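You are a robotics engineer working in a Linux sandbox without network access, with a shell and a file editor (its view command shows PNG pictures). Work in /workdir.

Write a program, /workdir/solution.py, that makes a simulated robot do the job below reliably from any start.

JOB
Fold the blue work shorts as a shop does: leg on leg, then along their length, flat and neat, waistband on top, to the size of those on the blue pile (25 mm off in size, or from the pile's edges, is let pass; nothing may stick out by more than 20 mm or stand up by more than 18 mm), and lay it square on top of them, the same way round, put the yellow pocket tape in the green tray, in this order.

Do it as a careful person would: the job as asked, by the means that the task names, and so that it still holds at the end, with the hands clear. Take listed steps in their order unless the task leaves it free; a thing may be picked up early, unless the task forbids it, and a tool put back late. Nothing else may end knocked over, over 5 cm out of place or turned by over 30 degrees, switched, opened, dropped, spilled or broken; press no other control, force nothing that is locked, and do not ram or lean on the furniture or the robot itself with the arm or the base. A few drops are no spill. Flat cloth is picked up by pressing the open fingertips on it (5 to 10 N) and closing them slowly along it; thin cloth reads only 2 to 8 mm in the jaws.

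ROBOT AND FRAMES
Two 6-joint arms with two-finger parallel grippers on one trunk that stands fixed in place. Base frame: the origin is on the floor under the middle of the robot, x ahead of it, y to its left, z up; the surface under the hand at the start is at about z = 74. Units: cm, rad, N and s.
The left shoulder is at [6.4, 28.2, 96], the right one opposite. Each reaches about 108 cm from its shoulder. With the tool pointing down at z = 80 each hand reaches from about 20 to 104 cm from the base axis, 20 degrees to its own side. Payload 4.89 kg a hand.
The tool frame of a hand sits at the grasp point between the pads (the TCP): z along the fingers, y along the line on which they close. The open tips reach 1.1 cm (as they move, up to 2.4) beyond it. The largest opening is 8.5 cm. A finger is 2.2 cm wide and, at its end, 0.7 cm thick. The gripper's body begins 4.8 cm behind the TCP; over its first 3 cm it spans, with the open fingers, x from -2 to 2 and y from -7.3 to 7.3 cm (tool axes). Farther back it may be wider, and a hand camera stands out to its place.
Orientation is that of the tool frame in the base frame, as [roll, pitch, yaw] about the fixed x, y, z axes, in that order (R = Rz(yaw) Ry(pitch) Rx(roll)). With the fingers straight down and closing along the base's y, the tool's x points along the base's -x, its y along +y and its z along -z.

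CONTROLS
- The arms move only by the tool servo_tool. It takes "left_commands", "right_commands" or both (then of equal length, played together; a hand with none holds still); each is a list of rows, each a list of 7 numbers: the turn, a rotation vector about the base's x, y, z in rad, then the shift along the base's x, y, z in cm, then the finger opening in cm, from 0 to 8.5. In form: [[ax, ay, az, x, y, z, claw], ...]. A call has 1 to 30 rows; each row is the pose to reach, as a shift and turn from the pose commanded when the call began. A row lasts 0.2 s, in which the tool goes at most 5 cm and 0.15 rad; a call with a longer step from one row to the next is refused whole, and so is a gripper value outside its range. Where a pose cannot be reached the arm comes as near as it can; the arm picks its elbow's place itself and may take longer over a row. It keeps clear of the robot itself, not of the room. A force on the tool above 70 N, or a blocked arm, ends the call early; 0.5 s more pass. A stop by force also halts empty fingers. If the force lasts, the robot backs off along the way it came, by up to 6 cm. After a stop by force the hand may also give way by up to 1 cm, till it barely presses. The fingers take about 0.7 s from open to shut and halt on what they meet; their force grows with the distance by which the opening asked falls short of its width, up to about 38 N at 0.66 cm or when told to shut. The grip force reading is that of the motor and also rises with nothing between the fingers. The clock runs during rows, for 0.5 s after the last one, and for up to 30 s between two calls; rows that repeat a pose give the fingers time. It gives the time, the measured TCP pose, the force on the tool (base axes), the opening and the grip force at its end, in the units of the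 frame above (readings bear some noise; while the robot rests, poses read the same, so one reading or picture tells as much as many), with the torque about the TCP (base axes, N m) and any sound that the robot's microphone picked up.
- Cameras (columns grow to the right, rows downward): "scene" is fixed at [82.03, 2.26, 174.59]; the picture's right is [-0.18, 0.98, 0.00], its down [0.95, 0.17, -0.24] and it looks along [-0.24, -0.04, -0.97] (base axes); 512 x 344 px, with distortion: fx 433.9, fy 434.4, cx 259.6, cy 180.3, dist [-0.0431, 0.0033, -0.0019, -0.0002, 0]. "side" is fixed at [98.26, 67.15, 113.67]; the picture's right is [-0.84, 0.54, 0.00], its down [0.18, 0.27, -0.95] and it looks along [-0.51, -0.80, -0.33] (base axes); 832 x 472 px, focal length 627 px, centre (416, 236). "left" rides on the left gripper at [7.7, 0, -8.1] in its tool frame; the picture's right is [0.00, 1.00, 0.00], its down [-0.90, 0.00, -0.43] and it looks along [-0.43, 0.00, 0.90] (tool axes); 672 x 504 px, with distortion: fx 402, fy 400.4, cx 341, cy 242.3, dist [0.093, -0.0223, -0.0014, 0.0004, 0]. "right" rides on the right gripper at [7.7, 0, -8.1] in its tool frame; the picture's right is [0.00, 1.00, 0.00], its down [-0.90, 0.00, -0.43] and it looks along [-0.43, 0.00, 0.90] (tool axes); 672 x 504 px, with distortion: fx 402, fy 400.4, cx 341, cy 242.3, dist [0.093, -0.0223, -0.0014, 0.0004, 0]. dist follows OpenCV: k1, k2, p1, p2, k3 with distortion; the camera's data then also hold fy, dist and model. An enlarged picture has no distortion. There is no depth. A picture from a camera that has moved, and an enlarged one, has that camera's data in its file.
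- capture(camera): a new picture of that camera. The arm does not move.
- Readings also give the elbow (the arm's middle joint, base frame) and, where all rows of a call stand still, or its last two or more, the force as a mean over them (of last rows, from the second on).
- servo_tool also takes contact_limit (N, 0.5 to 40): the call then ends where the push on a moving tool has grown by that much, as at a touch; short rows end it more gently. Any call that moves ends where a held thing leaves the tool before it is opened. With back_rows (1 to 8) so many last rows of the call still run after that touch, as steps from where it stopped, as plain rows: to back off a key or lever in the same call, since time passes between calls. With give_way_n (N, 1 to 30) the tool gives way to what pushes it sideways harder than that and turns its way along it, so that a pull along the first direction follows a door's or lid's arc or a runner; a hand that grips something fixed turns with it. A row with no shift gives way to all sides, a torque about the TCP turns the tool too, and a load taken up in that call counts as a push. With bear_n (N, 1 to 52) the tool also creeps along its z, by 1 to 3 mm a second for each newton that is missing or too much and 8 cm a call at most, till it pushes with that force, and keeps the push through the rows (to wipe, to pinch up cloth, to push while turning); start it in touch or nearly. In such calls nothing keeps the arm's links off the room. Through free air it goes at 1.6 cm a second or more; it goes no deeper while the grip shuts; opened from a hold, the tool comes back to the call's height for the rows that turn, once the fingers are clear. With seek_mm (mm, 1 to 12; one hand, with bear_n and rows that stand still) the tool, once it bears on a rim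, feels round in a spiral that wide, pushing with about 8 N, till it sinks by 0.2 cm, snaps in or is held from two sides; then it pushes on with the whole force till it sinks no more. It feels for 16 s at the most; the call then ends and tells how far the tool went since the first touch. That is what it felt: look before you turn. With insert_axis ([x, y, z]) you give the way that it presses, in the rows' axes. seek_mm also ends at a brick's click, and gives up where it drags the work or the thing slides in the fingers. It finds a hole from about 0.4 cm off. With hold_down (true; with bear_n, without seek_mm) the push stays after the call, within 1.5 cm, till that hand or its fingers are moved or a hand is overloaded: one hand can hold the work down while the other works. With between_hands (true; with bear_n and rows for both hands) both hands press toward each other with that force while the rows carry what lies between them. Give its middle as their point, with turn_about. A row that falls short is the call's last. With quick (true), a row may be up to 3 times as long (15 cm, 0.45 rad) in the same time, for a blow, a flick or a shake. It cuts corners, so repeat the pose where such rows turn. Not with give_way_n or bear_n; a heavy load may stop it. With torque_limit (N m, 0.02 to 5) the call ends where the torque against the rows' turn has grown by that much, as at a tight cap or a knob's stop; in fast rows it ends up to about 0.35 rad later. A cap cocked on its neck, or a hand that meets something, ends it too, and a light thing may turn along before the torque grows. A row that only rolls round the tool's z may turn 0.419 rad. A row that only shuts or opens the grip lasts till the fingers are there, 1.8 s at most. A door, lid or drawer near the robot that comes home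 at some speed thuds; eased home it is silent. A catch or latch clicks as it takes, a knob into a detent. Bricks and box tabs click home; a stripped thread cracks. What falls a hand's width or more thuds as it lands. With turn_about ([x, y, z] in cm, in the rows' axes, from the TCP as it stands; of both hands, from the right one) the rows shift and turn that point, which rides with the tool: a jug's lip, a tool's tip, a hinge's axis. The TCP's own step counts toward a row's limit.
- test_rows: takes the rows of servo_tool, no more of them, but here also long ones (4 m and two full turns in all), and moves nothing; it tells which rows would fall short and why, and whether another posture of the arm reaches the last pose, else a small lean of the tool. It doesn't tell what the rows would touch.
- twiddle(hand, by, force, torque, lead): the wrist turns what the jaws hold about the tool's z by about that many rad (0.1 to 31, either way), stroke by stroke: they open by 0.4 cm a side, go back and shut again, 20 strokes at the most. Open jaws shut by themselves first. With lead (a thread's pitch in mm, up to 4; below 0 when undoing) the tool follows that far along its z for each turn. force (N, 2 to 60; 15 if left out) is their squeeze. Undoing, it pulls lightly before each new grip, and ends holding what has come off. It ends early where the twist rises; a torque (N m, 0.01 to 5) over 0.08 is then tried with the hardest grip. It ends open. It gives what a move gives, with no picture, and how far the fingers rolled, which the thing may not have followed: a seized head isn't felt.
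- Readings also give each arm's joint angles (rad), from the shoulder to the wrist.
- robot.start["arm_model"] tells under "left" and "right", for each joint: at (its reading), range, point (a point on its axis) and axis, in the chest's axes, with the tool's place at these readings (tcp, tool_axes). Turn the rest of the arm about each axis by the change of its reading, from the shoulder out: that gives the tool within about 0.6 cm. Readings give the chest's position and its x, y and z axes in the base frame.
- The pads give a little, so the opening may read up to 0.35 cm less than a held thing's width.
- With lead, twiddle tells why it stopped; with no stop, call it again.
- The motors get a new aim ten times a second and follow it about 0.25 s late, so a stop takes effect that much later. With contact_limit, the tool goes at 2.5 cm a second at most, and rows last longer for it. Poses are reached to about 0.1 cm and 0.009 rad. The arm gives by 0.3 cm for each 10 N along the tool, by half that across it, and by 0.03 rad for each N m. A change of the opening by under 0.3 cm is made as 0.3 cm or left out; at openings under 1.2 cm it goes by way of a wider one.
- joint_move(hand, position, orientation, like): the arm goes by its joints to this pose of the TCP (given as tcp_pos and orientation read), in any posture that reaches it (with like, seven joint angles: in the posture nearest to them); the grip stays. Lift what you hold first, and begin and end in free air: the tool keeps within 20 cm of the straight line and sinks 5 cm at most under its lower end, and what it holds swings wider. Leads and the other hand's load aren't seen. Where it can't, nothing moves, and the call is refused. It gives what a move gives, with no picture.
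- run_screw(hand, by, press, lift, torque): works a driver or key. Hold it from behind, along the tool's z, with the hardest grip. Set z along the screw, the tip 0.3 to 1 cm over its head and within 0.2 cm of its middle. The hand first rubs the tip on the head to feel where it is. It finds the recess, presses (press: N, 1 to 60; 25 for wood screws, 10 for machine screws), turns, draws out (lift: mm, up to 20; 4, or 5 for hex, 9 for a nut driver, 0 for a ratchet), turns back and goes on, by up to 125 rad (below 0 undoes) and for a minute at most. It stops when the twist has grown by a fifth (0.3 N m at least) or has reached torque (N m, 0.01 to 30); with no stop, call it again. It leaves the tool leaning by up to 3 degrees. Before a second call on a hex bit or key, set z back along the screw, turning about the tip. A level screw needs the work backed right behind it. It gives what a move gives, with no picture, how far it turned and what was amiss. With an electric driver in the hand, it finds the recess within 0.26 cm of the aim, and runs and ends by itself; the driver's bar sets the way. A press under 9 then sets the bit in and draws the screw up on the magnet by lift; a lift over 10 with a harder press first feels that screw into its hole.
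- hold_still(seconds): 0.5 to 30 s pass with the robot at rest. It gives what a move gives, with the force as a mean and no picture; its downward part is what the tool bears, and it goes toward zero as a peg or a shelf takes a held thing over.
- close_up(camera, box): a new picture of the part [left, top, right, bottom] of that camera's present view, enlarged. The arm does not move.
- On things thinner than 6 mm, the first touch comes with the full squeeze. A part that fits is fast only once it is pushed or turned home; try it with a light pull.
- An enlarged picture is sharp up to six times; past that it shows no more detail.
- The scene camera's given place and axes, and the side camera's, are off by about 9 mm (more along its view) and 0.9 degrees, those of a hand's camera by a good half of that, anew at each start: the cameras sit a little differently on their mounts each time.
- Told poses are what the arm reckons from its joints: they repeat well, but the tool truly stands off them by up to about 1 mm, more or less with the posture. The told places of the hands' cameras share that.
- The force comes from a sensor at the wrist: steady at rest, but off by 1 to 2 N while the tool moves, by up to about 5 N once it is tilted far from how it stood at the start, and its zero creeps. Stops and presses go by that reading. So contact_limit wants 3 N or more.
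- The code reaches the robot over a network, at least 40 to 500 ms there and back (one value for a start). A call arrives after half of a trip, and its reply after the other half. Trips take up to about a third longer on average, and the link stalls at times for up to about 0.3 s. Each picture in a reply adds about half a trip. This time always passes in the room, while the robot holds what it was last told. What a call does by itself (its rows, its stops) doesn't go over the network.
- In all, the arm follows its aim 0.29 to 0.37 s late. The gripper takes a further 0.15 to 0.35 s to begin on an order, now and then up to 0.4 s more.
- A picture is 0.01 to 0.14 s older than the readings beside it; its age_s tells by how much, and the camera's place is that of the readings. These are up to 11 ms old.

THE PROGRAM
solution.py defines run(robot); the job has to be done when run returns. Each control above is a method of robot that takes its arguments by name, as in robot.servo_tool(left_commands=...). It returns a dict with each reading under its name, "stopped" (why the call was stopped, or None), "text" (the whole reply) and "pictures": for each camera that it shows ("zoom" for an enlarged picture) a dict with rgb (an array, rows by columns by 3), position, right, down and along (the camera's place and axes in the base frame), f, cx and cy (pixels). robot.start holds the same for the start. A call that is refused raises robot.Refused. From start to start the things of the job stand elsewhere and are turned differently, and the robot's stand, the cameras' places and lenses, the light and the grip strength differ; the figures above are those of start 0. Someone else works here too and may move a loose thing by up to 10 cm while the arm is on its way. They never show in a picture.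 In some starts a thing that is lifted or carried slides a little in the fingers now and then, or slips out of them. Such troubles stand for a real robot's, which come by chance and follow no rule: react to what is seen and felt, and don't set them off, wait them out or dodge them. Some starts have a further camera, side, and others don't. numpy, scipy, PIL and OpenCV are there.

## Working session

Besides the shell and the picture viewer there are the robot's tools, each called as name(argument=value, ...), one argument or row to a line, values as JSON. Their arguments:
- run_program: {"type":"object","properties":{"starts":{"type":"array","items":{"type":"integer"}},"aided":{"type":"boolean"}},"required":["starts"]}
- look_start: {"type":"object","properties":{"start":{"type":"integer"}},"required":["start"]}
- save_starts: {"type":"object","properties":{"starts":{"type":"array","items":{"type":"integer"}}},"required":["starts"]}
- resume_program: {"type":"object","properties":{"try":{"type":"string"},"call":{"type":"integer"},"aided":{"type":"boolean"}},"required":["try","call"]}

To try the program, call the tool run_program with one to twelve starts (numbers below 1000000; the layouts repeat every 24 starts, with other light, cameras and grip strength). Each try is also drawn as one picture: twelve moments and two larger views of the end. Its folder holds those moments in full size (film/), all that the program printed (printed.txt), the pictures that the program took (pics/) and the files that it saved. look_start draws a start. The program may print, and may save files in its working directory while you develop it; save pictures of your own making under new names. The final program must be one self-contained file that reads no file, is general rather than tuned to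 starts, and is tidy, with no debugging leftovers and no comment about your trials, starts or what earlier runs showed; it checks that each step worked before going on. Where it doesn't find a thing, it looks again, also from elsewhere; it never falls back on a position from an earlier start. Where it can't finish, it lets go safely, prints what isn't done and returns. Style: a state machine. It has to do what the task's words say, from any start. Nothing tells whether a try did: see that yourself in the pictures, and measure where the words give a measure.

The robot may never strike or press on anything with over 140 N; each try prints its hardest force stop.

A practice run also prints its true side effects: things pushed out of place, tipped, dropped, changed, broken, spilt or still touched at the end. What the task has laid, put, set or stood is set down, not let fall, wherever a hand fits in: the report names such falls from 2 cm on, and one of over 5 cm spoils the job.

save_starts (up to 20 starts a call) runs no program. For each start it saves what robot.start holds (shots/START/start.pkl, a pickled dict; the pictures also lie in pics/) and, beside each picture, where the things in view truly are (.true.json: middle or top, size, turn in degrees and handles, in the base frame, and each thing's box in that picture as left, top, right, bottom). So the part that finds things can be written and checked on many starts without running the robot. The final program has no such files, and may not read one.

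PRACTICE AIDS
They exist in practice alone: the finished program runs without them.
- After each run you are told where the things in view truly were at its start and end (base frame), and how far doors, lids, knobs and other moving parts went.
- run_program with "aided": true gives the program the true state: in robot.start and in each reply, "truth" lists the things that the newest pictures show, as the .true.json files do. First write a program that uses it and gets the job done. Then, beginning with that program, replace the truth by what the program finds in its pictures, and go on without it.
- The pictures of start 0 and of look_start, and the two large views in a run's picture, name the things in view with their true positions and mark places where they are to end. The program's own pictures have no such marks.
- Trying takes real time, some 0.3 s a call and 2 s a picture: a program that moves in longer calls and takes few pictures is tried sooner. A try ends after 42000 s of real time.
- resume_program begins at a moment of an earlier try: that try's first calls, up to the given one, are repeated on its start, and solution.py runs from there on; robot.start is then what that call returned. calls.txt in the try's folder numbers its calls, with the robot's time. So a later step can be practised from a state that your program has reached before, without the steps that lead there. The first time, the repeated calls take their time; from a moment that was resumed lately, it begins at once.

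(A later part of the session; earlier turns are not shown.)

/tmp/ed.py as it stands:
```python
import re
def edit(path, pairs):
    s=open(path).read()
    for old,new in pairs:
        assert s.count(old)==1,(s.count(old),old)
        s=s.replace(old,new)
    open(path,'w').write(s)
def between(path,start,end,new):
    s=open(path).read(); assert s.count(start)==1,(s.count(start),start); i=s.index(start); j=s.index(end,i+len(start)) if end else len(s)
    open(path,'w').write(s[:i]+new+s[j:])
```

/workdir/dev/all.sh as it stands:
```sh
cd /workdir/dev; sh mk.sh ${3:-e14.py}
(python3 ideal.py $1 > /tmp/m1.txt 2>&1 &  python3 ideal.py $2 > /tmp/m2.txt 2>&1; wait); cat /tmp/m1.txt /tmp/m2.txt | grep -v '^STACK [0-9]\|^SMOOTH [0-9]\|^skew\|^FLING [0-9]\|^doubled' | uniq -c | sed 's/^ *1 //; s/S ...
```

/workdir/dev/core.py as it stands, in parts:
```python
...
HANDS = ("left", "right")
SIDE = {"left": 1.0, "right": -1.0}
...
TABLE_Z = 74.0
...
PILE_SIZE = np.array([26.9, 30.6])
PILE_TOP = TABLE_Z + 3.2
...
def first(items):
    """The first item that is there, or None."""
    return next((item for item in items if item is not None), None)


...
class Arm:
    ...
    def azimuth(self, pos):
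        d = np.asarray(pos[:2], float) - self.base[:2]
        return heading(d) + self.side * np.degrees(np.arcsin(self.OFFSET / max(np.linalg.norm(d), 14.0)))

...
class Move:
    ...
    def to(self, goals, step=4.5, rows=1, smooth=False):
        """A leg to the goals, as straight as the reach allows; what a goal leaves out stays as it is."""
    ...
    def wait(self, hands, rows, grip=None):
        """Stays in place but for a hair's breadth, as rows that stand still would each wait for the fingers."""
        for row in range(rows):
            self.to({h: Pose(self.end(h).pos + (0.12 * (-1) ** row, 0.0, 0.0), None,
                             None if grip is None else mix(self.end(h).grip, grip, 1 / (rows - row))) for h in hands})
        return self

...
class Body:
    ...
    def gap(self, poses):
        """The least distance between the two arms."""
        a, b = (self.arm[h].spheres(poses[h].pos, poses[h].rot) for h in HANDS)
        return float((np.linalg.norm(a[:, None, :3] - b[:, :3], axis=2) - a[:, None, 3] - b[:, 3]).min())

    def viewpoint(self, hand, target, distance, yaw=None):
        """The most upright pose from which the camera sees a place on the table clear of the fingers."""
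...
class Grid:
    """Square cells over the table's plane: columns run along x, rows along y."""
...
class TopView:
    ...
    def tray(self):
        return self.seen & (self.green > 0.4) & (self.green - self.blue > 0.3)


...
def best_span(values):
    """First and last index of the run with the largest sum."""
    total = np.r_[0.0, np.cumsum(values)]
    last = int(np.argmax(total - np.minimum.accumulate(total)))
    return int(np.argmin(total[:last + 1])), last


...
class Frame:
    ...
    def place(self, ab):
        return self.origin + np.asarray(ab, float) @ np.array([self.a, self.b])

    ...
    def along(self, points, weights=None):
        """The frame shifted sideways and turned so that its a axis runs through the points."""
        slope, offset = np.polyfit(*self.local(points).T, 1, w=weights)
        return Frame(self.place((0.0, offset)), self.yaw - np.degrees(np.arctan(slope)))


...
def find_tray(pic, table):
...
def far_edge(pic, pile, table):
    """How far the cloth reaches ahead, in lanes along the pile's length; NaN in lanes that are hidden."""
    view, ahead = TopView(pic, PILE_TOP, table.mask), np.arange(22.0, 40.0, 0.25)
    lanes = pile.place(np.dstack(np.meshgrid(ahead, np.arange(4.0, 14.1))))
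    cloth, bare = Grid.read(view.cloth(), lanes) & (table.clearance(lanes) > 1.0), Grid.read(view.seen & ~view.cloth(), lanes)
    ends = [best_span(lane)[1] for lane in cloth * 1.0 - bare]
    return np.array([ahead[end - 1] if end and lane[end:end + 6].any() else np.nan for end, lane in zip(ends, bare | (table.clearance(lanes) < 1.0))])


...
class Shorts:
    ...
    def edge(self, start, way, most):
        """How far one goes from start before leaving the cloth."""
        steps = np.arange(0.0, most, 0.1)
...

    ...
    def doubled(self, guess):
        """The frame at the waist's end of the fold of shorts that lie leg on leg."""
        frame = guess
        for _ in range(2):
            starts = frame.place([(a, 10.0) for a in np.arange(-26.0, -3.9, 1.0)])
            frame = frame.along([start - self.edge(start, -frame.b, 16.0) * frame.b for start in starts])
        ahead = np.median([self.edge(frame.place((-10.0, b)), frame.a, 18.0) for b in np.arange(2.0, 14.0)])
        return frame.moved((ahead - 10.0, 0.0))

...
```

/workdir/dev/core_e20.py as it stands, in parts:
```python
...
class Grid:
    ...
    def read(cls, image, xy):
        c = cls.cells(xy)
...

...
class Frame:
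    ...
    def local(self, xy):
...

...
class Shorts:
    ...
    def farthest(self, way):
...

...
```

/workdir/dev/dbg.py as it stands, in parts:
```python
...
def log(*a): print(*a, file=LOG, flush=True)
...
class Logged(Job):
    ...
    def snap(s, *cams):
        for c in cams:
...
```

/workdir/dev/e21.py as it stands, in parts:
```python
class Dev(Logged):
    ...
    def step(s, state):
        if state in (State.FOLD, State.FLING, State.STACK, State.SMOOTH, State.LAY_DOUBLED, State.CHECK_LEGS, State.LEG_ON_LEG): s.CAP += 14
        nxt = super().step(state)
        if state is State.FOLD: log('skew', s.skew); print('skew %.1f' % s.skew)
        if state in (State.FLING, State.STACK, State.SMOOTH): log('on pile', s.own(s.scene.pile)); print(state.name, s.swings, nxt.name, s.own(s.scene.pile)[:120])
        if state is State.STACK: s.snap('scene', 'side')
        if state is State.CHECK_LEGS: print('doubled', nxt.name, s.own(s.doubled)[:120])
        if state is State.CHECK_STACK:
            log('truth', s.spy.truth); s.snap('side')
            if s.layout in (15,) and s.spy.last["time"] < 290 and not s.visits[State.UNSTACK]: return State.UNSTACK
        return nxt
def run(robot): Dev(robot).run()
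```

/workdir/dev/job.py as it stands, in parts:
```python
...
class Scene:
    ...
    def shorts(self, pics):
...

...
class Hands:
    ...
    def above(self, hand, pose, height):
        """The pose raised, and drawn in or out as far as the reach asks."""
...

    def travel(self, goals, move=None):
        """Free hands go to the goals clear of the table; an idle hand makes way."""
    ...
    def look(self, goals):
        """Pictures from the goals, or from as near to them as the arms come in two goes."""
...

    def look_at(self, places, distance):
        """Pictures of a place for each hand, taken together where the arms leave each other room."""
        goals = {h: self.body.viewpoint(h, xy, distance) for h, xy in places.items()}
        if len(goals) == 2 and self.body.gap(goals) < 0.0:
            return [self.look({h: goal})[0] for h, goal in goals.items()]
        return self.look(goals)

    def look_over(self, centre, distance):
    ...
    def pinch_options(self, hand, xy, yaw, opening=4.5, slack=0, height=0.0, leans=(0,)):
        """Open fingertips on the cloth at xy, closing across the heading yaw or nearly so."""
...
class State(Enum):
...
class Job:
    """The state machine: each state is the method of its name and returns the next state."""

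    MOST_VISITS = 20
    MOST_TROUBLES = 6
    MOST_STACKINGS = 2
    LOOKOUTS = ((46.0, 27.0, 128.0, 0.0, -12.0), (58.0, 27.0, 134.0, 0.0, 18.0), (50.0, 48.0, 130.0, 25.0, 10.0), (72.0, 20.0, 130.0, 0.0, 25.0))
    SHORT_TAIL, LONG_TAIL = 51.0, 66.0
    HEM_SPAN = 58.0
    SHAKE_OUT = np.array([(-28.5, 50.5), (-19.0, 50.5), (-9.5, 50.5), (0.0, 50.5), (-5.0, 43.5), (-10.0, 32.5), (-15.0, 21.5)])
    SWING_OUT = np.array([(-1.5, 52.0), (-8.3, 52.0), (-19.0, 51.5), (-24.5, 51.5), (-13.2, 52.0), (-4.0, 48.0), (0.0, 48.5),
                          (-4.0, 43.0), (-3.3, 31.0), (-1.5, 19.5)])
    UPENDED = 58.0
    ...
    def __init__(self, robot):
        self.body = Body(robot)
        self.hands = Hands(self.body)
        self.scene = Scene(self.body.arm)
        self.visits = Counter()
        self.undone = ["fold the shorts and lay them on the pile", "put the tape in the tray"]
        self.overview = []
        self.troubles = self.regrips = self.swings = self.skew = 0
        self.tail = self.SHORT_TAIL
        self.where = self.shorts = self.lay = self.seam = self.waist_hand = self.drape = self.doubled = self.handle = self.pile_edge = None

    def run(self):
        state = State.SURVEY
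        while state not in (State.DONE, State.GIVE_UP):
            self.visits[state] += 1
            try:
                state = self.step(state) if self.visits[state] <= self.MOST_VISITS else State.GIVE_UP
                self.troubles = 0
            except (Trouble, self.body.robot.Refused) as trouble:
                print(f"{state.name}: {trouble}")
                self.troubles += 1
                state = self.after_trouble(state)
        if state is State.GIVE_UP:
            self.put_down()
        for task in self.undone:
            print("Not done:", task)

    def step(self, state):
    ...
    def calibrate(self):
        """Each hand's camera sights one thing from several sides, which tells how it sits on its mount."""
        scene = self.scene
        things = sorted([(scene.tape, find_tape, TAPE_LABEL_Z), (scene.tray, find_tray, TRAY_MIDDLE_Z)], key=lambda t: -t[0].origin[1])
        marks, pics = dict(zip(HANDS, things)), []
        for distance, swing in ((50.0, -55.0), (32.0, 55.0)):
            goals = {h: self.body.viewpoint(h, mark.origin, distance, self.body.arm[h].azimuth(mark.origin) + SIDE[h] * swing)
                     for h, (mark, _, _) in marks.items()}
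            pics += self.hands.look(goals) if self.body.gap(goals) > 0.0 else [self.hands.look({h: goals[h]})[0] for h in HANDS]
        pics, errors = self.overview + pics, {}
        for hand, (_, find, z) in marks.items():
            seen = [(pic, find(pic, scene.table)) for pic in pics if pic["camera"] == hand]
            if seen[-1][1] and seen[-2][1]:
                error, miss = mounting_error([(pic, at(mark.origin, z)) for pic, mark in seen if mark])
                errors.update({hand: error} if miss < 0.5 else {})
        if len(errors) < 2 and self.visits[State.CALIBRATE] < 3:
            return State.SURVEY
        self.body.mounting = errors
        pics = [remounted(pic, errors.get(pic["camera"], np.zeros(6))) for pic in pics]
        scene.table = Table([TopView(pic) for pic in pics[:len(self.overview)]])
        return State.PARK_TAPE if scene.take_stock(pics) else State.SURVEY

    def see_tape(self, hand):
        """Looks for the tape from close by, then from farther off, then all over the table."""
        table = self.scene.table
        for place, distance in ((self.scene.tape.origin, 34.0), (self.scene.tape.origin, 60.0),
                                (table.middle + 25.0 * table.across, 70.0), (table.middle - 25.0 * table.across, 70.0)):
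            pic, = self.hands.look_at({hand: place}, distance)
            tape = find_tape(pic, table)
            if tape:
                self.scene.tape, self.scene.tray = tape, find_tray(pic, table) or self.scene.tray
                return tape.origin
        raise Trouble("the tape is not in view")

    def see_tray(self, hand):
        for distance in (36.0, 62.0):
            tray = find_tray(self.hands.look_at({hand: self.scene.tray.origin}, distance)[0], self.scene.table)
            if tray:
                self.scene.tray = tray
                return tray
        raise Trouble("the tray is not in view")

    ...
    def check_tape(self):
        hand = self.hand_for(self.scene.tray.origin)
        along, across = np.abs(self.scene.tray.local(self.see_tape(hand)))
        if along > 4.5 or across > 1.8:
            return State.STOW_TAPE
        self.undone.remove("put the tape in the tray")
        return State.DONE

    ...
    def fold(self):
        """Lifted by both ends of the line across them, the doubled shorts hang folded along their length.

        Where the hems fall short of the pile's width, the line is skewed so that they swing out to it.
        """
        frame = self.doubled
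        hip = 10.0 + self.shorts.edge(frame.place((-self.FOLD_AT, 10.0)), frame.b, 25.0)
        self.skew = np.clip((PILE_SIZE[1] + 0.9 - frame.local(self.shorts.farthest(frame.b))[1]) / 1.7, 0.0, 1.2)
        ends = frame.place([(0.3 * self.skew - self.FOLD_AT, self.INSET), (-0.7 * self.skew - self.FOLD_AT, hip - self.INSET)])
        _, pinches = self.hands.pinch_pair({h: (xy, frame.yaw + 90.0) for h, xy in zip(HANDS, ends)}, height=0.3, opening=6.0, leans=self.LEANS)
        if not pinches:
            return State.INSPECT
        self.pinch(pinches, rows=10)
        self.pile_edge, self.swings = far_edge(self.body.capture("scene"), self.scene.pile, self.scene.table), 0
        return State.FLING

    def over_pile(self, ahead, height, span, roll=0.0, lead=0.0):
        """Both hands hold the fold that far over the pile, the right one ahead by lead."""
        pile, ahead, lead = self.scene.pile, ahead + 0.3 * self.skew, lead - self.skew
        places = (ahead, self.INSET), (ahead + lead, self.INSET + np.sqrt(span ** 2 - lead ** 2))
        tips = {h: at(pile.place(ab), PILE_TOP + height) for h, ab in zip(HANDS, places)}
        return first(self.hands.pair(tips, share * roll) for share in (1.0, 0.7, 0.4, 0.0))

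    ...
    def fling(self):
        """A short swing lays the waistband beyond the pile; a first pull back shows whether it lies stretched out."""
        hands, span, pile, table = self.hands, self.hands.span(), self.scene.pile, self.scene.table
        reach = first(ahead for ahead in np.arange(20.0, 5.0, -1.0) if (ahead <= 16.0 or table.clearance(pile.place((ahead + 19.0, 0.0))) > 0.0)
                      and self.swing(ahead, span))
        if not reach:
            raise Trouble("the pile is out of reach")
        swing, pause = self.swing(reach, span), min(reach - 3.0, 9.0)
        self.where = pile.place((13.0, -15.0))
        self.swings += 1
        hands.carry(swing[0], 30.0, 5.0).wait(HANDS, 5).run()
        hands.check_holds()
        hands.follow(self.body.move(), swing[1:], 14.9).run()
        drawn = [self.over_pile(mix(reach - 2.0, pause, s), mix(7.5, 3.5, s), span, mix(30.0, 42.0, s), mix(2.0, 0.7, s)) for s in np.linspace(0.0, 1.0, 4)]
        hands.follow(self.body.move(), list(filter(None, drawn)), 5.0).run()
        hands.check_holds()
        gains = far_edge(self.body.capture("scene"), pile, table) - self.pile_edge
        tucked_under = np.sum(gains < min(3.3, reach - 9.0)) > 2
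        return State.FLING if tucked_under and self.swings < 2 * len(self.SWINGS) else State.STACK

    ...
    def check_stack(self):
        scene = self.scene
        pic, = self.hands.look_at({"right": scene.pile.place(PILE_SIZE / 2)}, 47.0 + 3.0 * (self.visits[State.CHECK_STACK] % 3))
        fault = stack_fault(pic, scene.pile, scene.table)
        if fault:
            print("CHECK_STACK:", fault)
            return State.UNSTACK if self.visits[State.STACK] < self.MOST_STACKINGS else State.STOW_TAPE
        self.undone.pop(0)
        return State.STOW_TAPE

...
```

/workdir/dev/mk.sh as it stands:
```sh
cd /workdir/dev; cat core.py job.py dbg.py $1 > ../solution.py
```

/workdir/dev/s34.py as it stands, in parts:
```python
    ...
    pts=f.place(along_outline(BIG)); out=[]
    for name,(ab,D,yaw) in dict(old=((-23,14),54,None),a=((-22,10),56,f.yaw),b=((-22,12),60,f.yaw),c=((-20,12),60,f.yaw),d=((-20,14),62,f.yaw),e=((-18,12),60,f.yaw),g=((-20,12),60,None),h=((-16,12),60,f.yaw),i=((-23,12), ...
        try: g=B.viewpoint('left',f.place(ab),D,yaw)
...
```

```bash
cd /workdir/dev; python3 - <<'E'
s=open('s34.py').read()
i=s.index('dict(old='); j=s.index('.items()',i)
s=s[:i]+"dict(i=((-23,12),60,f.yaw+90),a=((-23,14),60,f.yaw+90),b=((-23,16),60,f.yaw+90),c=((-23,10),60,f.yaw+90),d=((-23,8),60,f.yaw+90),e=((-23,8),56,f.yaw+90),f=((-23,6),56,f.yaw+90),g=((-23,10),56,f.yaw+90),h=((-23,12),60,f.yaw+70),j=((-23,12),60,f.yaw+110),k=((-25,13),60,f.yaw),l=((-27,13),60,f.yaw))"+s[j:]
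open('s34.py','w').write(s)
E
python3 s34.py
```

```text
3 [95. 28.] 5 i 8 g36 | a 13 g35 | b 21 g33 | c 6 g38 | d 0 g40 | e 0 g40 | f 9 g42 | g 8 g38 | h 13 g36 | j 9 g36 | k 0 g34 | l 0 g34
6 [81. 34.] 5 i 8 g43 | a 13 g41 | b 21 g39 | c 6 g43 | d 0 g43 | e 0 g43 | f 9 g43 | g 8 g43 | h 13 g42 | j 9 g42 | k 0 g36 | l 0 g36
7 [103.  -6.] -55 i 2 g30 | a 13 g29 | b 18 g27 | c 0 g31 | d 7 g32 | e 16 g32 | f 27 g33 | g 6 g31 | h 12 g28 | j 10 g30 | k 0 g22 | l 0 g23
14 [103.   6.] -55 i 5 g32 | a 12 g31 | b 18 g30 | c 0 g33 | d 6 g34 | e 12 g33 | f 27 g34 | g 1 g32 | h 10 g30 | j 9 g33 | k 0 g23 | l 0 g25
8 [103.  -6.] -55 i 2 g33 | a 13 g32 | b 18 g30 | c 0 g34 | d 7 g35 | e 16 g35 | f 27 g36 | g 6 g34 | h 12 g31 | j 10 g33 | k 0 g25 | l 0 g26
1 [101.  22.] 5 i 8 g38 | a 15 g36 | b 21 g35 | c 0 g40 | d 0 g41 | e 0 g40 | f 9 g42 | g 8 g38 | h 11 g39 | j 9 g37 | k 0 g36 | l 0 g37
4 [101.  34.] 0 i 8 g33 | a 13 g31 | b 21 g29 | c 6 g35 | d 0 g37 | e 0 g36 | f 9 g38 | g 8 g34 | h 12 g34 | j 9 g33 | k 0 g28 | l 0 g29
9 [105.  24.] 0 i 7 g32 | a 15 g30 | b 21 g28 | c 0 g34 | d 0 g36 | e 0 g35 | f 12 g37 | g 7 g33 | h 11 g33 | j 9 g31 | k 0 g28 | l 0 g29
20 [103.  30.] 0 i 7 g32 | a 15 g30 | b 21 g28 | c 0 g34 | d 0 g36 | e 0 g34 | f 9 g36 | g 8 g32 | h 10 g33 | j 9 g31 | k 0 g28 | l 0 g28
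2 [97. 34.] 5 i 8 g32 | a 13 g30 | b 21 g28 | c 6 g34 | d 0 g36 | e 0 g35 | f 9 g37 | g 8 g33 | h 12 g33 | j 9 g32 | k 0 g29 | l 0 g29
10 [99. 24.] 5 i 8 g37 | a 13 g35 | b 21 g33 | c 6 g39 | d 0 g41 | e 0 g40 | f 9 g42 | g 8 g38 | h 13 g38 | j 9 g37 | k 0 g36 | l 0 g34
12 [95. 28.] 5 i 8 g39 | a 13 g37 | b 21 g35 | c 6 g41 | d 0 g42 | e 0 g42 | f 9 g43 | g 8 g40 | h 13 g39 | j 9 g39 | k 0 g36 | l 0 g37
15 [101.  28.] 5 i 8 g33 | a 15 g32 | b 21 g30 | c 6 g35 | d 0 g37 | e 0 g36 | f 9 g38 | g 8 g34 | h 12 g34 | j 9 g33 | k 0 g31 | l 0 g31
22 [99. 32.] 5 i 8 g32 | a 13 g30 | b 21 g28 | c 6 g34 | d 0 g36 | e 0 g35 | f 9 g37 | g 8 g33 | h 12 g33 | j 9 g32 | k 0 g28 | l 0 g28
5 [105.  26.] 5 i 7 g33 | a 15 g31 | b 21 g29 | c 0 g35 | d 0 g36 | e 0 g35 | f 9 g37 | g 7 g34 | h 11 g34 | j 9 g32 | k 0 g31 | l 0 g30
13 [95. 28.] 5 i 8 g37 | a 13 g35 | b 21 g33 | c 6 g39 | d 0 g41 | e 0 g40 | f 9 g42 | g 8 g38 | h 13 g37 | j 9 g37 | k 0 g34 | l 0 g35
16 [99. 22.] 5 i 8 g37 | a 13 g35 | b 21 g35 | c 6 g39 | d 0 g41 | e 0 g40 | f 9 g42 | g 8 g39 | h 13 g38 | j 9 g37 | k 0 g37 | l 0 g37
{'i': np.int64(118), 'a': np.int64(230), 'b': np.int64(348), 'c': np.int64(60), 'd': np.int64(20), 'e': np.int64(44), 'f': np.int64(210), 'g': np.int64(123), 'h': np.int64(203), 'j': np.int64(155), 'k': np.int64(0), 'l': np.int64(0)}
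```

```bash
cd /workdir/dev; python3 - <<'E'
exec(open('/tmp/ed.py').read())
edit('core.py',[
('''            frame = frame.along([start - self.edge(start, -frame.b, 16.0) * frame.b for start in starts])
''','''            rim = np.array([start - self.edge(start, -frame.b, 16.0) * frame.b for start in starts])
            frame = frame.along(rim, Grid.read(self.seen, rim - frame.b) + 0.01)
'''),
('''np.arange(22.0, 40.0, 0.25)''','''np.arange(20.0, 40.0, 0.25)'''),
('''    ends = [best_span(lane)[1] for lane in cloth * 1.0 - bare]
''','''    ends = np.cumsum(np.pad(cloth * 1.0 - bare, ((0, 0), (1, 0))), axis=1).argmax(1)
'''),
])
edit('job.py',[
('''    def look_at(self, places, distance):
        """Pictures of a place for each hand, taken together where the arms leave each other room."""
        goals = {h: self.body.viewpoint(h, xy, distance) for h, xy in places.items()}
        if len(goals) == 2 and self.body.gap(goals) < 0.0:
            return [self.look({h: goal})[0] for h, goal in goals.items()]
        return self.look(goals)
''','''    def look_with_both(self, goals):
        """A picture from each hand's goal, taken together where the arms leave each other room."""
        return self.look(goals) if self.body.gap(goals) > 0.0 else [self.look({h: goals[h]})[0] for h in HANDS]

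    def look_at(self, hand, place, distance):
        return self.look({hand: self.body.viewpoint(hand, place, distance)})[0]
'''),
('''            goals = {h: self.body.viewpoint(h, mark.origin, distance, self.body.arm[h].azimuth(mark.origin) + SIDE[h] * swing)
                     for h, (mark, _, _) in marks.items()}
            pics += self.hands.look(goals) if self.body.gap(goals) > 0.0 else [self.hands.look({h: goals[h]})[0] for h in HANDS]
''','''            pics += self.hands.look_with_both({h: self.body.viewpoint(h, mark.origin, distance, self.body.arm[h].azimuth(mark.origin) + SIDE[h] * swing)
                                               for h, (mark, _, _) in marks.items()})
'''),
('''            pic, = self.hands.look_at({hand: place}, distance)
''','''            pic = self.hands.look_at(hand, place, distance)
'''),
('''find_tray(self.hands.look_at({hand: self.scene.tray.origin}, distance)[0], self.scene.table)''','''find_tray(self.hands.look_at(hand, self.scene.tray.origin, distance), self.scene.table)'''),
('''        scene = self.scene
        pics = self.hands.look_at({"left": self.where, "right": scene.pile.place(PILE_SIZE / 2)}, 54.0)
''','''        scene, body = self.scene, self.body
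        pics = self.hands.look_with_both({"left": body.viewpoint("left", self.doubled.place((-26.0, 13.0)), 60.0, self.doubled.yaw),
                                          "right": body.viewpoint("right", scene.pile.place(PILE_SIZE / 2), 54.0)})
'''),
('''        pic, = self.hands.look_at({"right": scene.pile.place(PILE_SIZE / 2)}, 47.0 + 3.0 * (self.visits[State.CHECK_STACK] % 3))
''','''        pic = self.hands.look_at("right", scene.pile.place(PILE_SIZE / 2), 47.0 + 3.0 * (self.visits[State.CHECK_STACK] % 3))
'''),
('''np.sum(gains < min(3.3, reach - 9.0)) > 2
        return State.FLING if tucked_under and self.swings < 2 * len(self.SWINGS) else State.STACK''','''np.sum(gains < min(2.7, reach - 9.0)) > 2
        return State.FLING if tucked_under and self.swings < len(self.SWINGS) else State.STACK'''),
('''        self.undone = ["fold the shorts and lay them on the pile", "put the tape in the tray"]
''','''        self.done = set()
'''),
('''        for task in self.undone:
            print("Not done:", task)
''','''        for check, task in self.TASKS.items():
            if check not in self.done:
                print("Not done:", task)
'''),
('''        self.undone.remove("put the tape in the tray")
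''','''        self.done.add(State.CHECK_TAPE)
'''),
('''        self.undone.pop(0)
''','''        self.done.add(State.CHECK_STACK)
'''),
('''    MOST_VISITS = 20
''','''    TASKS = {State.CHECK_STACK: "fold the shorts and lay them on the pile", State.CHECK_TAPE: "put the tape in the tray"}
    MOST_VISITS = 20
'''),
])
edit('e21.py',[('''            if s.layout in (15,) and s.spy.last["time"] < 290 and not s.visits[State.UNSTACK]: return State.UNSTACK
''','')])
E
grep -n "look_at" job.py; python3 fl.py 025 2>&1 | cut -c1-200; python3 dbl2.py 025
```

```text
163:    def look_at(self, hand, place, distance):
580:            pic = self.hands.look_at(hand, place, distance)
589:            tray = find_tray(self.hands.look_at(hand, self.scene.tray.origin, distance), self.scene.table)
925:        pic = self.hands.look_at("right", scene.pile.place(PILE_SIZE / 2), 47.0 + 3.0 * (self.visits[State.CHECK_STACK] % 3))
025_start289 base [22.8 22.8 22.8 22.5 22.5 22.5 22.5 22.5 22.8 22.8 22.8]
    gain [1.8 1.5 1.5 2.  2.2 2.5 3.  3.5 3.8 4.  2.2] C,W [27.  28.6 26.8]
    gain [2.2 2.2 2.2 2.5 2.5 2.5 2.8 3.2 3.5 3.8 3.8] C,W [27.8 28.6 28.7]
    gain [3.5 3.2 3.  3.2 3.5 3.8 3.8 4.2 4.5 4.8 4.8] C,W [29.4 30.3 29.3]
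    gain [2.2 2.2 2.  2.2 2.5 2.2 2.8 3.  3.2 3.5 4. ] C,W [27.9 28.6 27.9]
    gain [2.8 2.8 2.5 2.8 3.  2.8 3.  3.2 3.5 4.  4.2] C,W [28.4 29.  28.9]
    gain [3.5 3.5 3.  3.5 3.8 3.8 3.8 4.2 4.2 4.8 5. ] C,W [29.9 30.5 29.2]
025_start290 base [27.  26.8 26.8 26.8 26.5 26.5 26.5 26.2 26.2 26.  25.8]
    gain [3.  3.  3.  2.8 2.8 3.  3.  3.2 3.5 3.8 4. ] C,W [31.8 31.2 30.8]
    gain [3.  3.  3.  3.  3.  3.  3.  3.5 3.5 3.8 4.2] C,W [31.8 31.3 30.9]
    gain [3.  3.2 3.  2.8 2.5 2.5 2.5 2.8 2.8 3.2 3.5] C,W [31.1 31.3 30.4]
    gain [3.  3.2 3.2 3.  3.2 3.2 3.  3.5 3.5 3.8 4. ] C,W [31.8 31.3 30.8]
    gain [3.  3.2 3.  3.  3.  3.  3.  3.2 3.2 3.5 4. ] C,W [31.8 31.3 30.6]
    gain [2.  2.2 2.2 2.  2.5 2.2 2.2 2.5 2.5 3.  3. ] C,W [28.9 31.  29. ]
025_start291 base [nan nan nan nan nan nan nan nan nan nan nan]
    gain [nan nan nan nan nan nan nan nan nan nan nan] C,W [32.3 33.5 33.9]
025_start292 base [27.5 27.8 27.5 27.2 27.5 27.2 27.5 27.2 27.2 27.2 27. ]
    gain [4.5 4.2 4.5 4.8 4.5 4.8 4.8 5.  5.  5.2 5.2] C,W [33.1 31.8 32.1]
025_start293 base [nan nan nan nan nan nan nan nan nan nan nan]
    gain [nan nan nan nan nan nan nan nan nan nan nan] C,W [32.6 32.4 33.6]
025_start294 base [ nan  nan  nan 27.2 27.2 27.  27.2 27.2 27.  27.  27. ]
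    gain [nan nan nan 4.8 4.8 5.2 5.  5.  5.5 6.2 6.5] C,W [28.8 33.4 24.8]
025_start296 base [28.2 28.  28.2 28.  27.8 28.  27.8 27.5 27.5 27.  26.5]
    gain [4.8 4.8 4.2 4.5 4.8 4.2 4.5 5.  5.  5.8 6. ] C,W [33.2 32.7 27.8]
025_start298 base [nan nan nan nan nan nan nan nan nan nan nan]
    gain [nan nan nan nan nan nan nan nan nan nan nan] C,W [33.3 32.7 33.6]
025_start300 base [28.2 28.  28.  28.2 28.2 28.  28.  28.2 28.2 28.  28. ]
    gain [5.2 5.5 5.8 5.5 5.5 5.5 5.8 5.5 5.8 6.  7. ] C,W [33.5 34.2 33.6]
025_start301 base [ nan  nan  nan  nan  nan  nan  nan 25.8 25.8 25.5 25.8]
    gain [nan nan nan nan nan nan nan nan nan nan nan] C,W [33.1 32.1 33.7]
025_start303 base [24.8  nan  nan  nan  nan  nan  nan  nan  nan  nan  nan]
    gain [nan nan nan nan nan nan nan nan nan nan nan] C,W [34.2 33.5 32.7]
025_start303 base [24.8  nan  nan  nan  nan  nan  nan  nan  nan  nan  nan]
    gain [nan nan nan nan nan nan nan nan nan nan nan] C,W [33.  33.  32.5]
025_start304 base [nan nan nan nan nan nan nan nan nan nan nan]
    gain [nan nan nan nan nan nan nan nan nan nan nan] C,W [27.1 29.8 27.6]
025_start289 plan->fit [ 1. -1.] 1.7 lacks 0.6 beyond 1.3 bmax 30.2 C [0.6 1.2] W [[-0.8, 17.8], [-0.1, 18.8]]
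025_start290 plan->fit [-0.4 -1.5] 0.0 lacks 1.8 beyond 1.2 bmax 27.3 C [-0.1  2.2] W [[-2.8, 17.9], [-1.9, 19.8]]
025_start291 plan->fit [ 0.8 -1.2] 3.0 lacks 1.5 beyond 2.4 bmax 31.6 C [0.7 1.6] W [[-1.1, 18.4], [0.2, 18.4]]
025_start291 plan->fit [-0.1 -1.7] 3.6 lacks 2.1 beyond 1.2 bmax 29.5 C [0.7 1.3] W [[-0.6, 18.2], [-0.1, 18.7]]
025_start292 plan->fit [ 2.3 -1.3] 2.3 lacks 1.6 beyond 1.8 bmax 30.9 C [-0.1  0.4] W [[-1.6, 18.8], [0.0, 17.5]]
025_start293 plan->fit [ 1.1 -0.9] 2.0 lacks 2.0 beyond 2.0 bmax 30.5 C [-0.  1.] W [[-1.3, 18.0], [-0.1, 18.4]]
025_start294 plan->fit [ 0.9 -1. ] 3.1 lacks 2.0 beyond 3.3 bmax 32.2 C [0.2 1.1] W [[-1.2, 18.7], [0.2, 18.0]]
025_start294 plan->fit [ 0.3 -1.5] 1.5 lacks 1.9 beyond 1.8 bmax 30.6 C [0.1 0.7] W [[-0.0, 17.7], [-0.3, 18.1]]
025_start296 plan->fit [ 1.1 -0.8] 1.2 lacks 1.8 beyond 0.9 bmax 29.0 C [0.1 0.8] W [[-0.9, 18.4], [-0.0, 16.9]]
025_start298 plan->fit [ 0.9 -1.3] 3.1 lacks 1.1 beyond 2.1 bmax 30.9 C [0.5 1.6] W [[-1.2, 18.5], [0.2, 18.6]]
025_start300 plan->fit [ 0.9 -1.5] 3.8 lacks 0.7 beyond 2.1 bmax 31.4 C [0.3 1. ] W [[-0.5, 17.9], [0.1, 18.3]]
025_start300 plan->fit [ 0.1 -0.7] 1.8 lacks 1.7 beyond 1.3 bmax 28.7 C [0.5 0.9] W [[-0.4, 17.2], [-0.9, 18.2]]
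025_start301 plan->fit [ 1.1 -0.8] 2.9 lacks 2.2 beyond 2.7 bmax 31.5 C [0.  0.2] W [[-1.3, 18.8], [0.7, 17.6]]
025_start303 plan->fit [ 0.3 -1.1] 3.0 lacks 2.0 beyond 1.6 bmax 28.8 C [0.4 1.8] W [[-0.4, 18.6], [-0.8, 19.1]]
025_start303 plan->fit [ 1.2 -0.5] 0.1 lacks 1.3 beyond 1.8 bmax 31.0 C [-0.4  0.9] W [[-0.7, 18.5], [-0.4, 16.0]]
025_start304 plan->fit [ 1.3 -0.5] 2.2 lacks 1.2 beyond 3.1 bmax 32.4 C [-0.1  0.2] W [[-0.6, 17.7], [0.5, 17.2]]
025_start304 plan->fit [ 0.2 -0.6] -0.0 lacks 1.5 beyond 1.5 bmax 29.8 C [-0.6  1.3] W [[-0.1, 17.8], [-2.3, 17.9]]
```

```bash
cd /workdir/dev; cat s25.py sd.py judge2.py; python3 s25.py 023,025; grep -h "^skew" ../runs/025*/log.txt | tr '\n' ' '
```

```text
"""final stack against the true pile rectangle"""
import sys,glob,numpy as np
for d in sorted(sum([glob.glob(f'/workdir/runs/{r}_*') for r in sys.argv[1].split(',')],[])):
    T=[l for l in open(d+'/log.txt') if l.startswith('truth')]
    if not T: continue
    t=eval(T[-1][6:]); s=[x for x in t if 'own_corners' in x]; p=[x for x in t if x['name'].startswith('folded')]
    if not s or not p: print(d[-12:],'hidden'); continue
    s=s[0]; p=max(p,key=lambda x:x['centre'][2]); y=np.radians(p['yaw']); b=np.array([np.cos(y),np.sin(y)]); a=np.array([-b[1],b[0]])
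    L=lambda q:(np.array(q)[...,:2]-p['centre'][:2])@np.array([a,b]).T
    q=np.vstack([L(s['corners']),L(s['own_corners']),L([s['neck']])]); h=np.array(p['size'][1::-1])/2
    print(d[-12:],'pile z',p['centre'][2],'near %.1f far %.1f left %.1f right %.1f'%(-q[:,0].min()-h[0],q[:,0].max()-h[0],-q[:,1].min()-h[1],q[:,1].max()-h[1]),'size diff',np.round(np.ptp(q,axis=0)-2*h,1),'top',s['top_z'],'centre',np.round(L(s['centre']),1))
from r12 import *
import glob
tiles=[]
for run in sys.argv[1].split(','):
  for d in sorted(glob.glob(f'../runs/{run}*')):
    r=d.split('/')[-1]
    L=[l for l in open(d+'/log.txt') if l.startswith('lacks')]
    if not L: continue
    v=[float(x) for x in re.findall(r'-?\d+\.?\d*',L[-1][L[-1].index('pile'):])]; P=Frame(v[:2],v[2])
    caps=[p for g in groups(r) for p in g if p['tag']=='CHECK_STACK' and p['camera']=='side']
    for p in caps[-1:]:
        px,_=project(p,np.array([at(P.place(ab),z) for ab in PILE_OUTLINE for z in (74,82)])); lo,hi=np.maximum(px.min(0)-12,0).astype(int),(px.max(0)+12).astype(int)
        im=p['rgb'][lo[1]:hi[1],lo[0]:hi[0],::-1]; k=min(600/im.shape[1],300/im.shape[0]); im=cv2.resize(im,None,fx=k,fy=k,interpolation=cv2.INTER_CUBIC); im=np.uint8(255*(im/255.)**0.6)
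        t=np.zeros((300,600,3),np.uint8); t[:im.shape[0],:im.shape[1]]=im[:300,:600]
        s=[x for x in p['truth'] if 'own_corners' in x]
        cv2.putText(t,f"{r[-3:]} {s[0]['top_z'] if s else ''} cam {P.local(np.array(p['position'][:2])).round(0)}",(4,14),0,0.5,(0,0,255),1); tiles.append(t)
while len(tiles)%3: tiles.append(tiles[0]*0)
cv2.imwrite('/tmp/a.png',np.vstack([np.hstack(tiles[i:i+3]) for i in range(0,len(tiles),3)]))
"""top views of the stack in the true pile frame, for aided dev runs"""
import sys,glob,pickle,ast,numpy as np,cv2
import core as C
np.set_printoptions(precision=1,suppress=True,linewidth=200)
tiles=[]
for run in sys.argv[1].split(','):
  for d in sorted(glob.glob(f'../runs/{run}*')):
    caps=[pickle.load(open(p,'rb')) for p in sorted(glob.glob(d+'/cap*.pkl'))]
    caps=[p for p in caps if p['tag']=='CHECK_STACK' and p['camera']=='right']
    for p in caps:
      p['rgb']=cv2.imdecode(p['rgb'],1); p=C.remounted(p,p['mounting']); T=p['truth']
      s=[t for t in T if 'own_corners' in t][0]; pl=[t for t in T if t['name'].startswith('folded') and t['centre'][2]>76][0]
      f=C.Frame(C.Frame(pl['centre'][:2],pl['yaw']+90).place((-13.6,-15.5)),pl['yaw']+90)
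      own=np.array(s['own_corners']+[s['neck']])
      S=10; a,b=np.meshgrid(np.arange(33,-5,-1/S),np.arange(-5,36,1/S),indexing='ij')
      px,_=C.project(p,np.dstack([f.place(np.dstack([a,b])),np.full(a.shape,78.6)]))
      im=cv2.remap(p['rgb'][...,::-1],px,None,cv2.INTER_CUBIC); g=im.astype(np.float32); m=np.median(g[150:250,100:200]); im=np.uint8(np.clip(130+(g-m)*130/m*1.3,0,255))
      q=lambda ab:np.int32(np.c_[(np.array(ab)[:,1]+5)*S,(33-np.array(ab)[:,0])*S])
      cv2.polylines(im,[q(C.PILE_OUTLINE)],True,(0,255,255),1)
      loc=f.local(own[:,:2])
      for pt in q(loc): cv2.circle(im,tuple(map(int,pt)),3,(0,0,255),-1)
      cv2.putText(im,f'{d[-3:]} top {s["top_z"]}',(4,14),0,0.5,(0,0,0),1); tiles.append(im)
      print(d[-3:],*[f'{k} {l} z{z}' for k,l,z in zip(('H0','H1','W1','W0','C'),loc,own[:,2])],'top',s['top_z'],'box',f.local(np.array(s['corners'])[:,:2]).round(1).tolist())
while len(tiles)%4: tiles.append(tiles[0]*0)
cv2.imwrite('/tmp/a.png',np.vstack([np.hstack(tiles[i:i+4]) for i in range(0,len(tiles),4)]))
025_start289 pile z 76.4 near -0.7 far 0.2 left -0.7 right 0.4 size diff [-0.5 -0.3] top 79.8 centre [-1.6 -1.4]
025_start290 pile z 76.4 near -0.1 far -1.0 left -0.5 right -3.0 size diff [-1.1 -3.5] top 80.2 centre [-1.8 -2.2]
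025_start291 pile z 76.4 near 0.1 far 0.1 left 0.2 right -0.1 size diff [0.2 0. ] top 80.4 centre [-1.6 -2.2]
025_start292 pile z 76.4 near -0.2 far -0.1 left -0.4 right 0.2 size diff [-0.3 -0.2] top 79.9 centre [-1.4 -1.6]
025_start293 pile z 76.4 near -0.0 far -0.3 left -0.7 right -1.2 size diff [-0.3 -2. ] top 79.9 centre [-1.9 -1.6]
025_start294 pile z 76.4 near -0.5 far -0.7 left 1.1 right 0.9 size diff [-1.3  2. ] top 80.8 centre [-1.9 -1.9]
025_start296 pile z 76.4 near 0.2 far -0.0 left -0.3 right 0.2 size diff [ 0.1 -0.1] top 80.1 centre [-1.2 -1.8]
025_start298 pile z 76.4 near -0.6 far 0.2 left -1.2 right 0.1 size diff [-0.5 -1.1] top 79.7 centre [-1.3 -1.6]
025_start300 pile z 76.4 near -0.6 far 0.4 left 0.5 right -1.9 size diff [-0.2 -1.4] top 80.6 centre [-1.2 -2.7]
025_start301 pile z 76.4 near -0.7 far 0.2 left -0.3 right -2.2 size diff [-0.5 -2.6] top 79.7 centre [-1.5 -2.1]
025_start303 pile z 76.4 near 0.6 far -0.5 left -0.6 right -0.7 size diff [ 0.1 -1.3] top 79.9 centre [-1.6 -2. ]
025_start304 pile z 76.4 near -0.8 far -0.1 left 0.7 right -2.8 size diff [-0.8 -2.1] top 80.4 centre [-2.1 -2.6]
skew 0.11703696609059436 skew 1.2 skew 0.023797576403525346 skew 0.34548076678245737 skew 0.4852908603752059 skew 0.0 skew 1.2 skew 0.3285118274864541 skew 0.868466167527534 skew 0.0 skew 1.2 skew 0.2916400308095014 skew 0.188498778580927 
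```

```bash
cd /workdir/dev; python3 - <<'E'
exec(open('/tmp/ed.py').read())
edit('job.py',[
('''        Where the hems fall short of the pile's width, the line is skewed so that they swing out to it.
''','''        Where the hems miss the pile's width, the line is skewed so that they swing over to it.
'''),
('''np.clip((PILE_SIZE[1] + 0.9 - frame.local(self.shorts.farthest(frame.b))[1]) / 1.7, 0.0, 1.2)''','''np.clip((PILE_SIZE[1] + 0.6 - frame.local(self.shorts.farthest(frame.b))[1]) / 1.6, -0.6, 1.8)'''),
('''(0.3 * self.skew - self.FOLD_AT, self.INSET), (-0.7 * self.skew - self.FOLD_AT''','''(0.4 * self.skew - self.FOLD_AT, self.INSET), (-0.6 * self.skew - self.FOLD_AT'''),
('''ahead + 0.3 * self.skew, lead - self.skew''','''ahead + 0.4 * self.skew, lead - self.skew'''),
])
E
time sh all.sh 2,14,7,0,6 10,18,21,1,16 e21.py
```

```text
.. REGRIP SPREAD INSPECT OK t 222
## layout 2 reach 20.0 | spread [67. 18.] -0 over -5 | spread [65. 22.] -0 over -3 | run50 | tilt [20, 40] | double [97. 34.] 5 hem [-10.8  -8.6] | tilt [0, 0] | lanes 0 0
.. REGRIP SPREAD INSPECT OK t 218
## layout 14 reach 18.0 | spread [61. 20.] 0 over -4 | spread [61. 24.] 0 over -4 | run50 | tilt [10, 20] | double [105.  32.] 0 hem [1.5 1.5] | tilt [0, 0] | lanes 11 11
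.. REGRIP SPREAD INSPECT OK t 223
## layout 7 reach 20.0 | spread [71. 18.] -45 over -5 | spread [71. 20.] -50 over -4 | run50 | tilt [0, 20] | double [103.  -6.] -55 hem [-1.7 -5.9] | tilt [0, 0] | lanes 0 0 | WARN STOW_TAPE ['call 99 row 1 gap -3.9', 'call 99 row 2 gap -3.9']
.. REGRIP SPREAD INSPECT OK t 218
## layout 0 reach 20.0 | spread [57.  8.] -0 over -5 | spread [55. 14.] -0 over -3 | run50 | tilt [0, 10] | double [99. 28.] 5 hem [1.3 3.5] | tilt [0, 0] | lanes 0 11
.. REGRIP SPREAD INSPECT OK t 206
## layout 6 reach 20.0 | spread [37. 12.] 0 over -15 | spread [37. 12.] 0 over -15 | run44 | tilt [0, 10] | double [79. 40.] 10 hem [12.2 16.4] | tilt [0, 0] | lanes 8 8 | WARN STACK ['call 76 row 5 right unreachable [ 46. -47.  82.]']
.. REGRIP SPREAD INSPECT OK t 204
## layout 10 reach 17.0 | spread [57.  4.] 0 over -5 | spread [55. 14.] 0 over -3 | run50 | tilt [0, 10] | double [99. 24.] 5 hem [1.4 3.5] | tilt [0, 0] | lanes 8 11
.. REGRIP SPREAD INSPECT OK t 219
## layout 18 reach 20.0 | spread [59. 18.] -0 over -7 | spread [55. 24.] -0 over -3 | run50 | tilt [0, 10] | double [99. 38.] 5 hem [1.3 3.5] | tilt [0, 0] | lanes 11 11
.. REGRIP SPREAD INSPECT OK t 208
## layout 21 reach 18.0 | spread [45. 10.] 0 over -13 | spread [45. 12.] 0 over -13 | run50 | tilt [0, 10] | double [89. 30.] 5 hem [11.2 13.3] | tilt [0, 0] | lanes 2 2
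.. REGRIP SPREAD INSPECT OK t 220
## layout 1 reach 11.0 | spread [57.  4.] 0 over -5 | spread [55. 14.] 0 over -3 | run50 | tilt [0, 10] | double [99. 22.] 5 hem [1.4 3.5] | tilt [0, 0] | lanes 11 11
.. REGRIP SPREAD INSPECT OK t 221
## layout 16 reach 20.0 | spread [57.  2.] 0 over -5 | spread [55. 14.] 0 over -3 | run50 | tilt [0, 10] | double [99. 22.] 5 hem [1.4 3.5] | tilt [0, 0] | lanes 11 11
real	2m16.022s
user	4m15.194s
sys	0m7.584s
```

```bash
cd /workdir/dev; cp core.py core_e22.py; cp job.py job_e22.py; cp e21.py e22.py; python3 - <<'E'
exec(open('/tmp/ed.py').read())
edit('e22.py',[('''            log('truth', s.spy.truth); s.snap('side')
''','''            log('truth', s.spy.truth); s.snap('side')
            if nxt is State.STOW_TAPE and s.spy.shorts()['top_z'] > 79.95:
                hands, pile, tops = s.hands, s.scene.pile, [s.spy.shorts()['top_z']]
                try:
                    for ab in ((2.5, 2.5), (1.5, 5.0), (2.5, 14.0), (2.0, 26.0), (6.0, 24.0), (9.0, 2.5), (17.0, 2.5), (25.0, 2.5), (24.5, 17.5), (18.0, 20.0), (10.0, 27.0), (13.0, 14.0)):
                        pat = first(p.pose for p in hands.pinch_options("right", pile.place(ab), pile.yaw, 3.5, 30, PILE_TOP - TABLE_Z - 0.1))
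                        if not pat: continue
                        raised = {"right": hands.above("right", pat, 5.5)}
                        move = hands.travel({"right": hands.above("right", pat, 9.0)}) if len(tops) == 1 else s.body.move()
                        move.to(raised, step=9.0).wait(raised, 1).to({"right": pat}, step=2.0).wait(raised, 2).to(raised, step=3.0).run()
                        tops.append((ab, s.spy.shorts()['top_z']))
                        if tops[-1][1] < 79.85: break
                except Trouble as e: tops.append(str(e))
                log('extra pats', tops); print('extra', tops[0], [t[1] for t in tops[1:]])
''')])
E
sh mk.sh e22.py; python3 ideal.py 0 2>&1 | tail -5 | cut -c1-300
```

```text
FLING 1 FLING C [16.9, 1.6, 77.5] W [16.8, 18.5, 77.5] [13.1, 22.0, 77.5] H [26.6, 26.4, 74.7] [27.0, 27.6, 74.3] top 81.8 box []
STACK 1 SMOOTH C [27.8, 3.5, 76.4] W [26.8, 19.6, 74.9] [28.0, 19.2, 74.3] H [18.1, 30.3, 75.1] [19.2, 29.7, 78.2] top 80.6 box []
SMOOTH 1 CHECK_STACK C [26.8, 1.7, 77.8] W [26.8, 18.8, 77.8] [26.8, 18.8, 77.8] H [19.7, 29.7, 77.8] [19.7, 29.7, 77.8] top 77.8 box []
SURVEY CALIBRATE PARK_TAPE PARK_TAPE PARK_TAPE INSPECT LIFT_HEAP TAKE_TAIL SPREAD INSPECT REGRIP SPREAD INSPECT LEG_ON_LEG LAY_DOUBLED CHECK_LEGS FOLD FLING STACK SMOOTH CHECK_STACK STOW_TAPE CHECK_TAPE t 218
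## layout 0 reach 20.0 | spread [57.  8.] -0 over -5 | spread [55. 14.] -0 over -3 | run50 | tilt [0, 10] | double [99. 28.] 5 hem [1.3 3.5] | tilt [0, 0] | lanes 0 11
```

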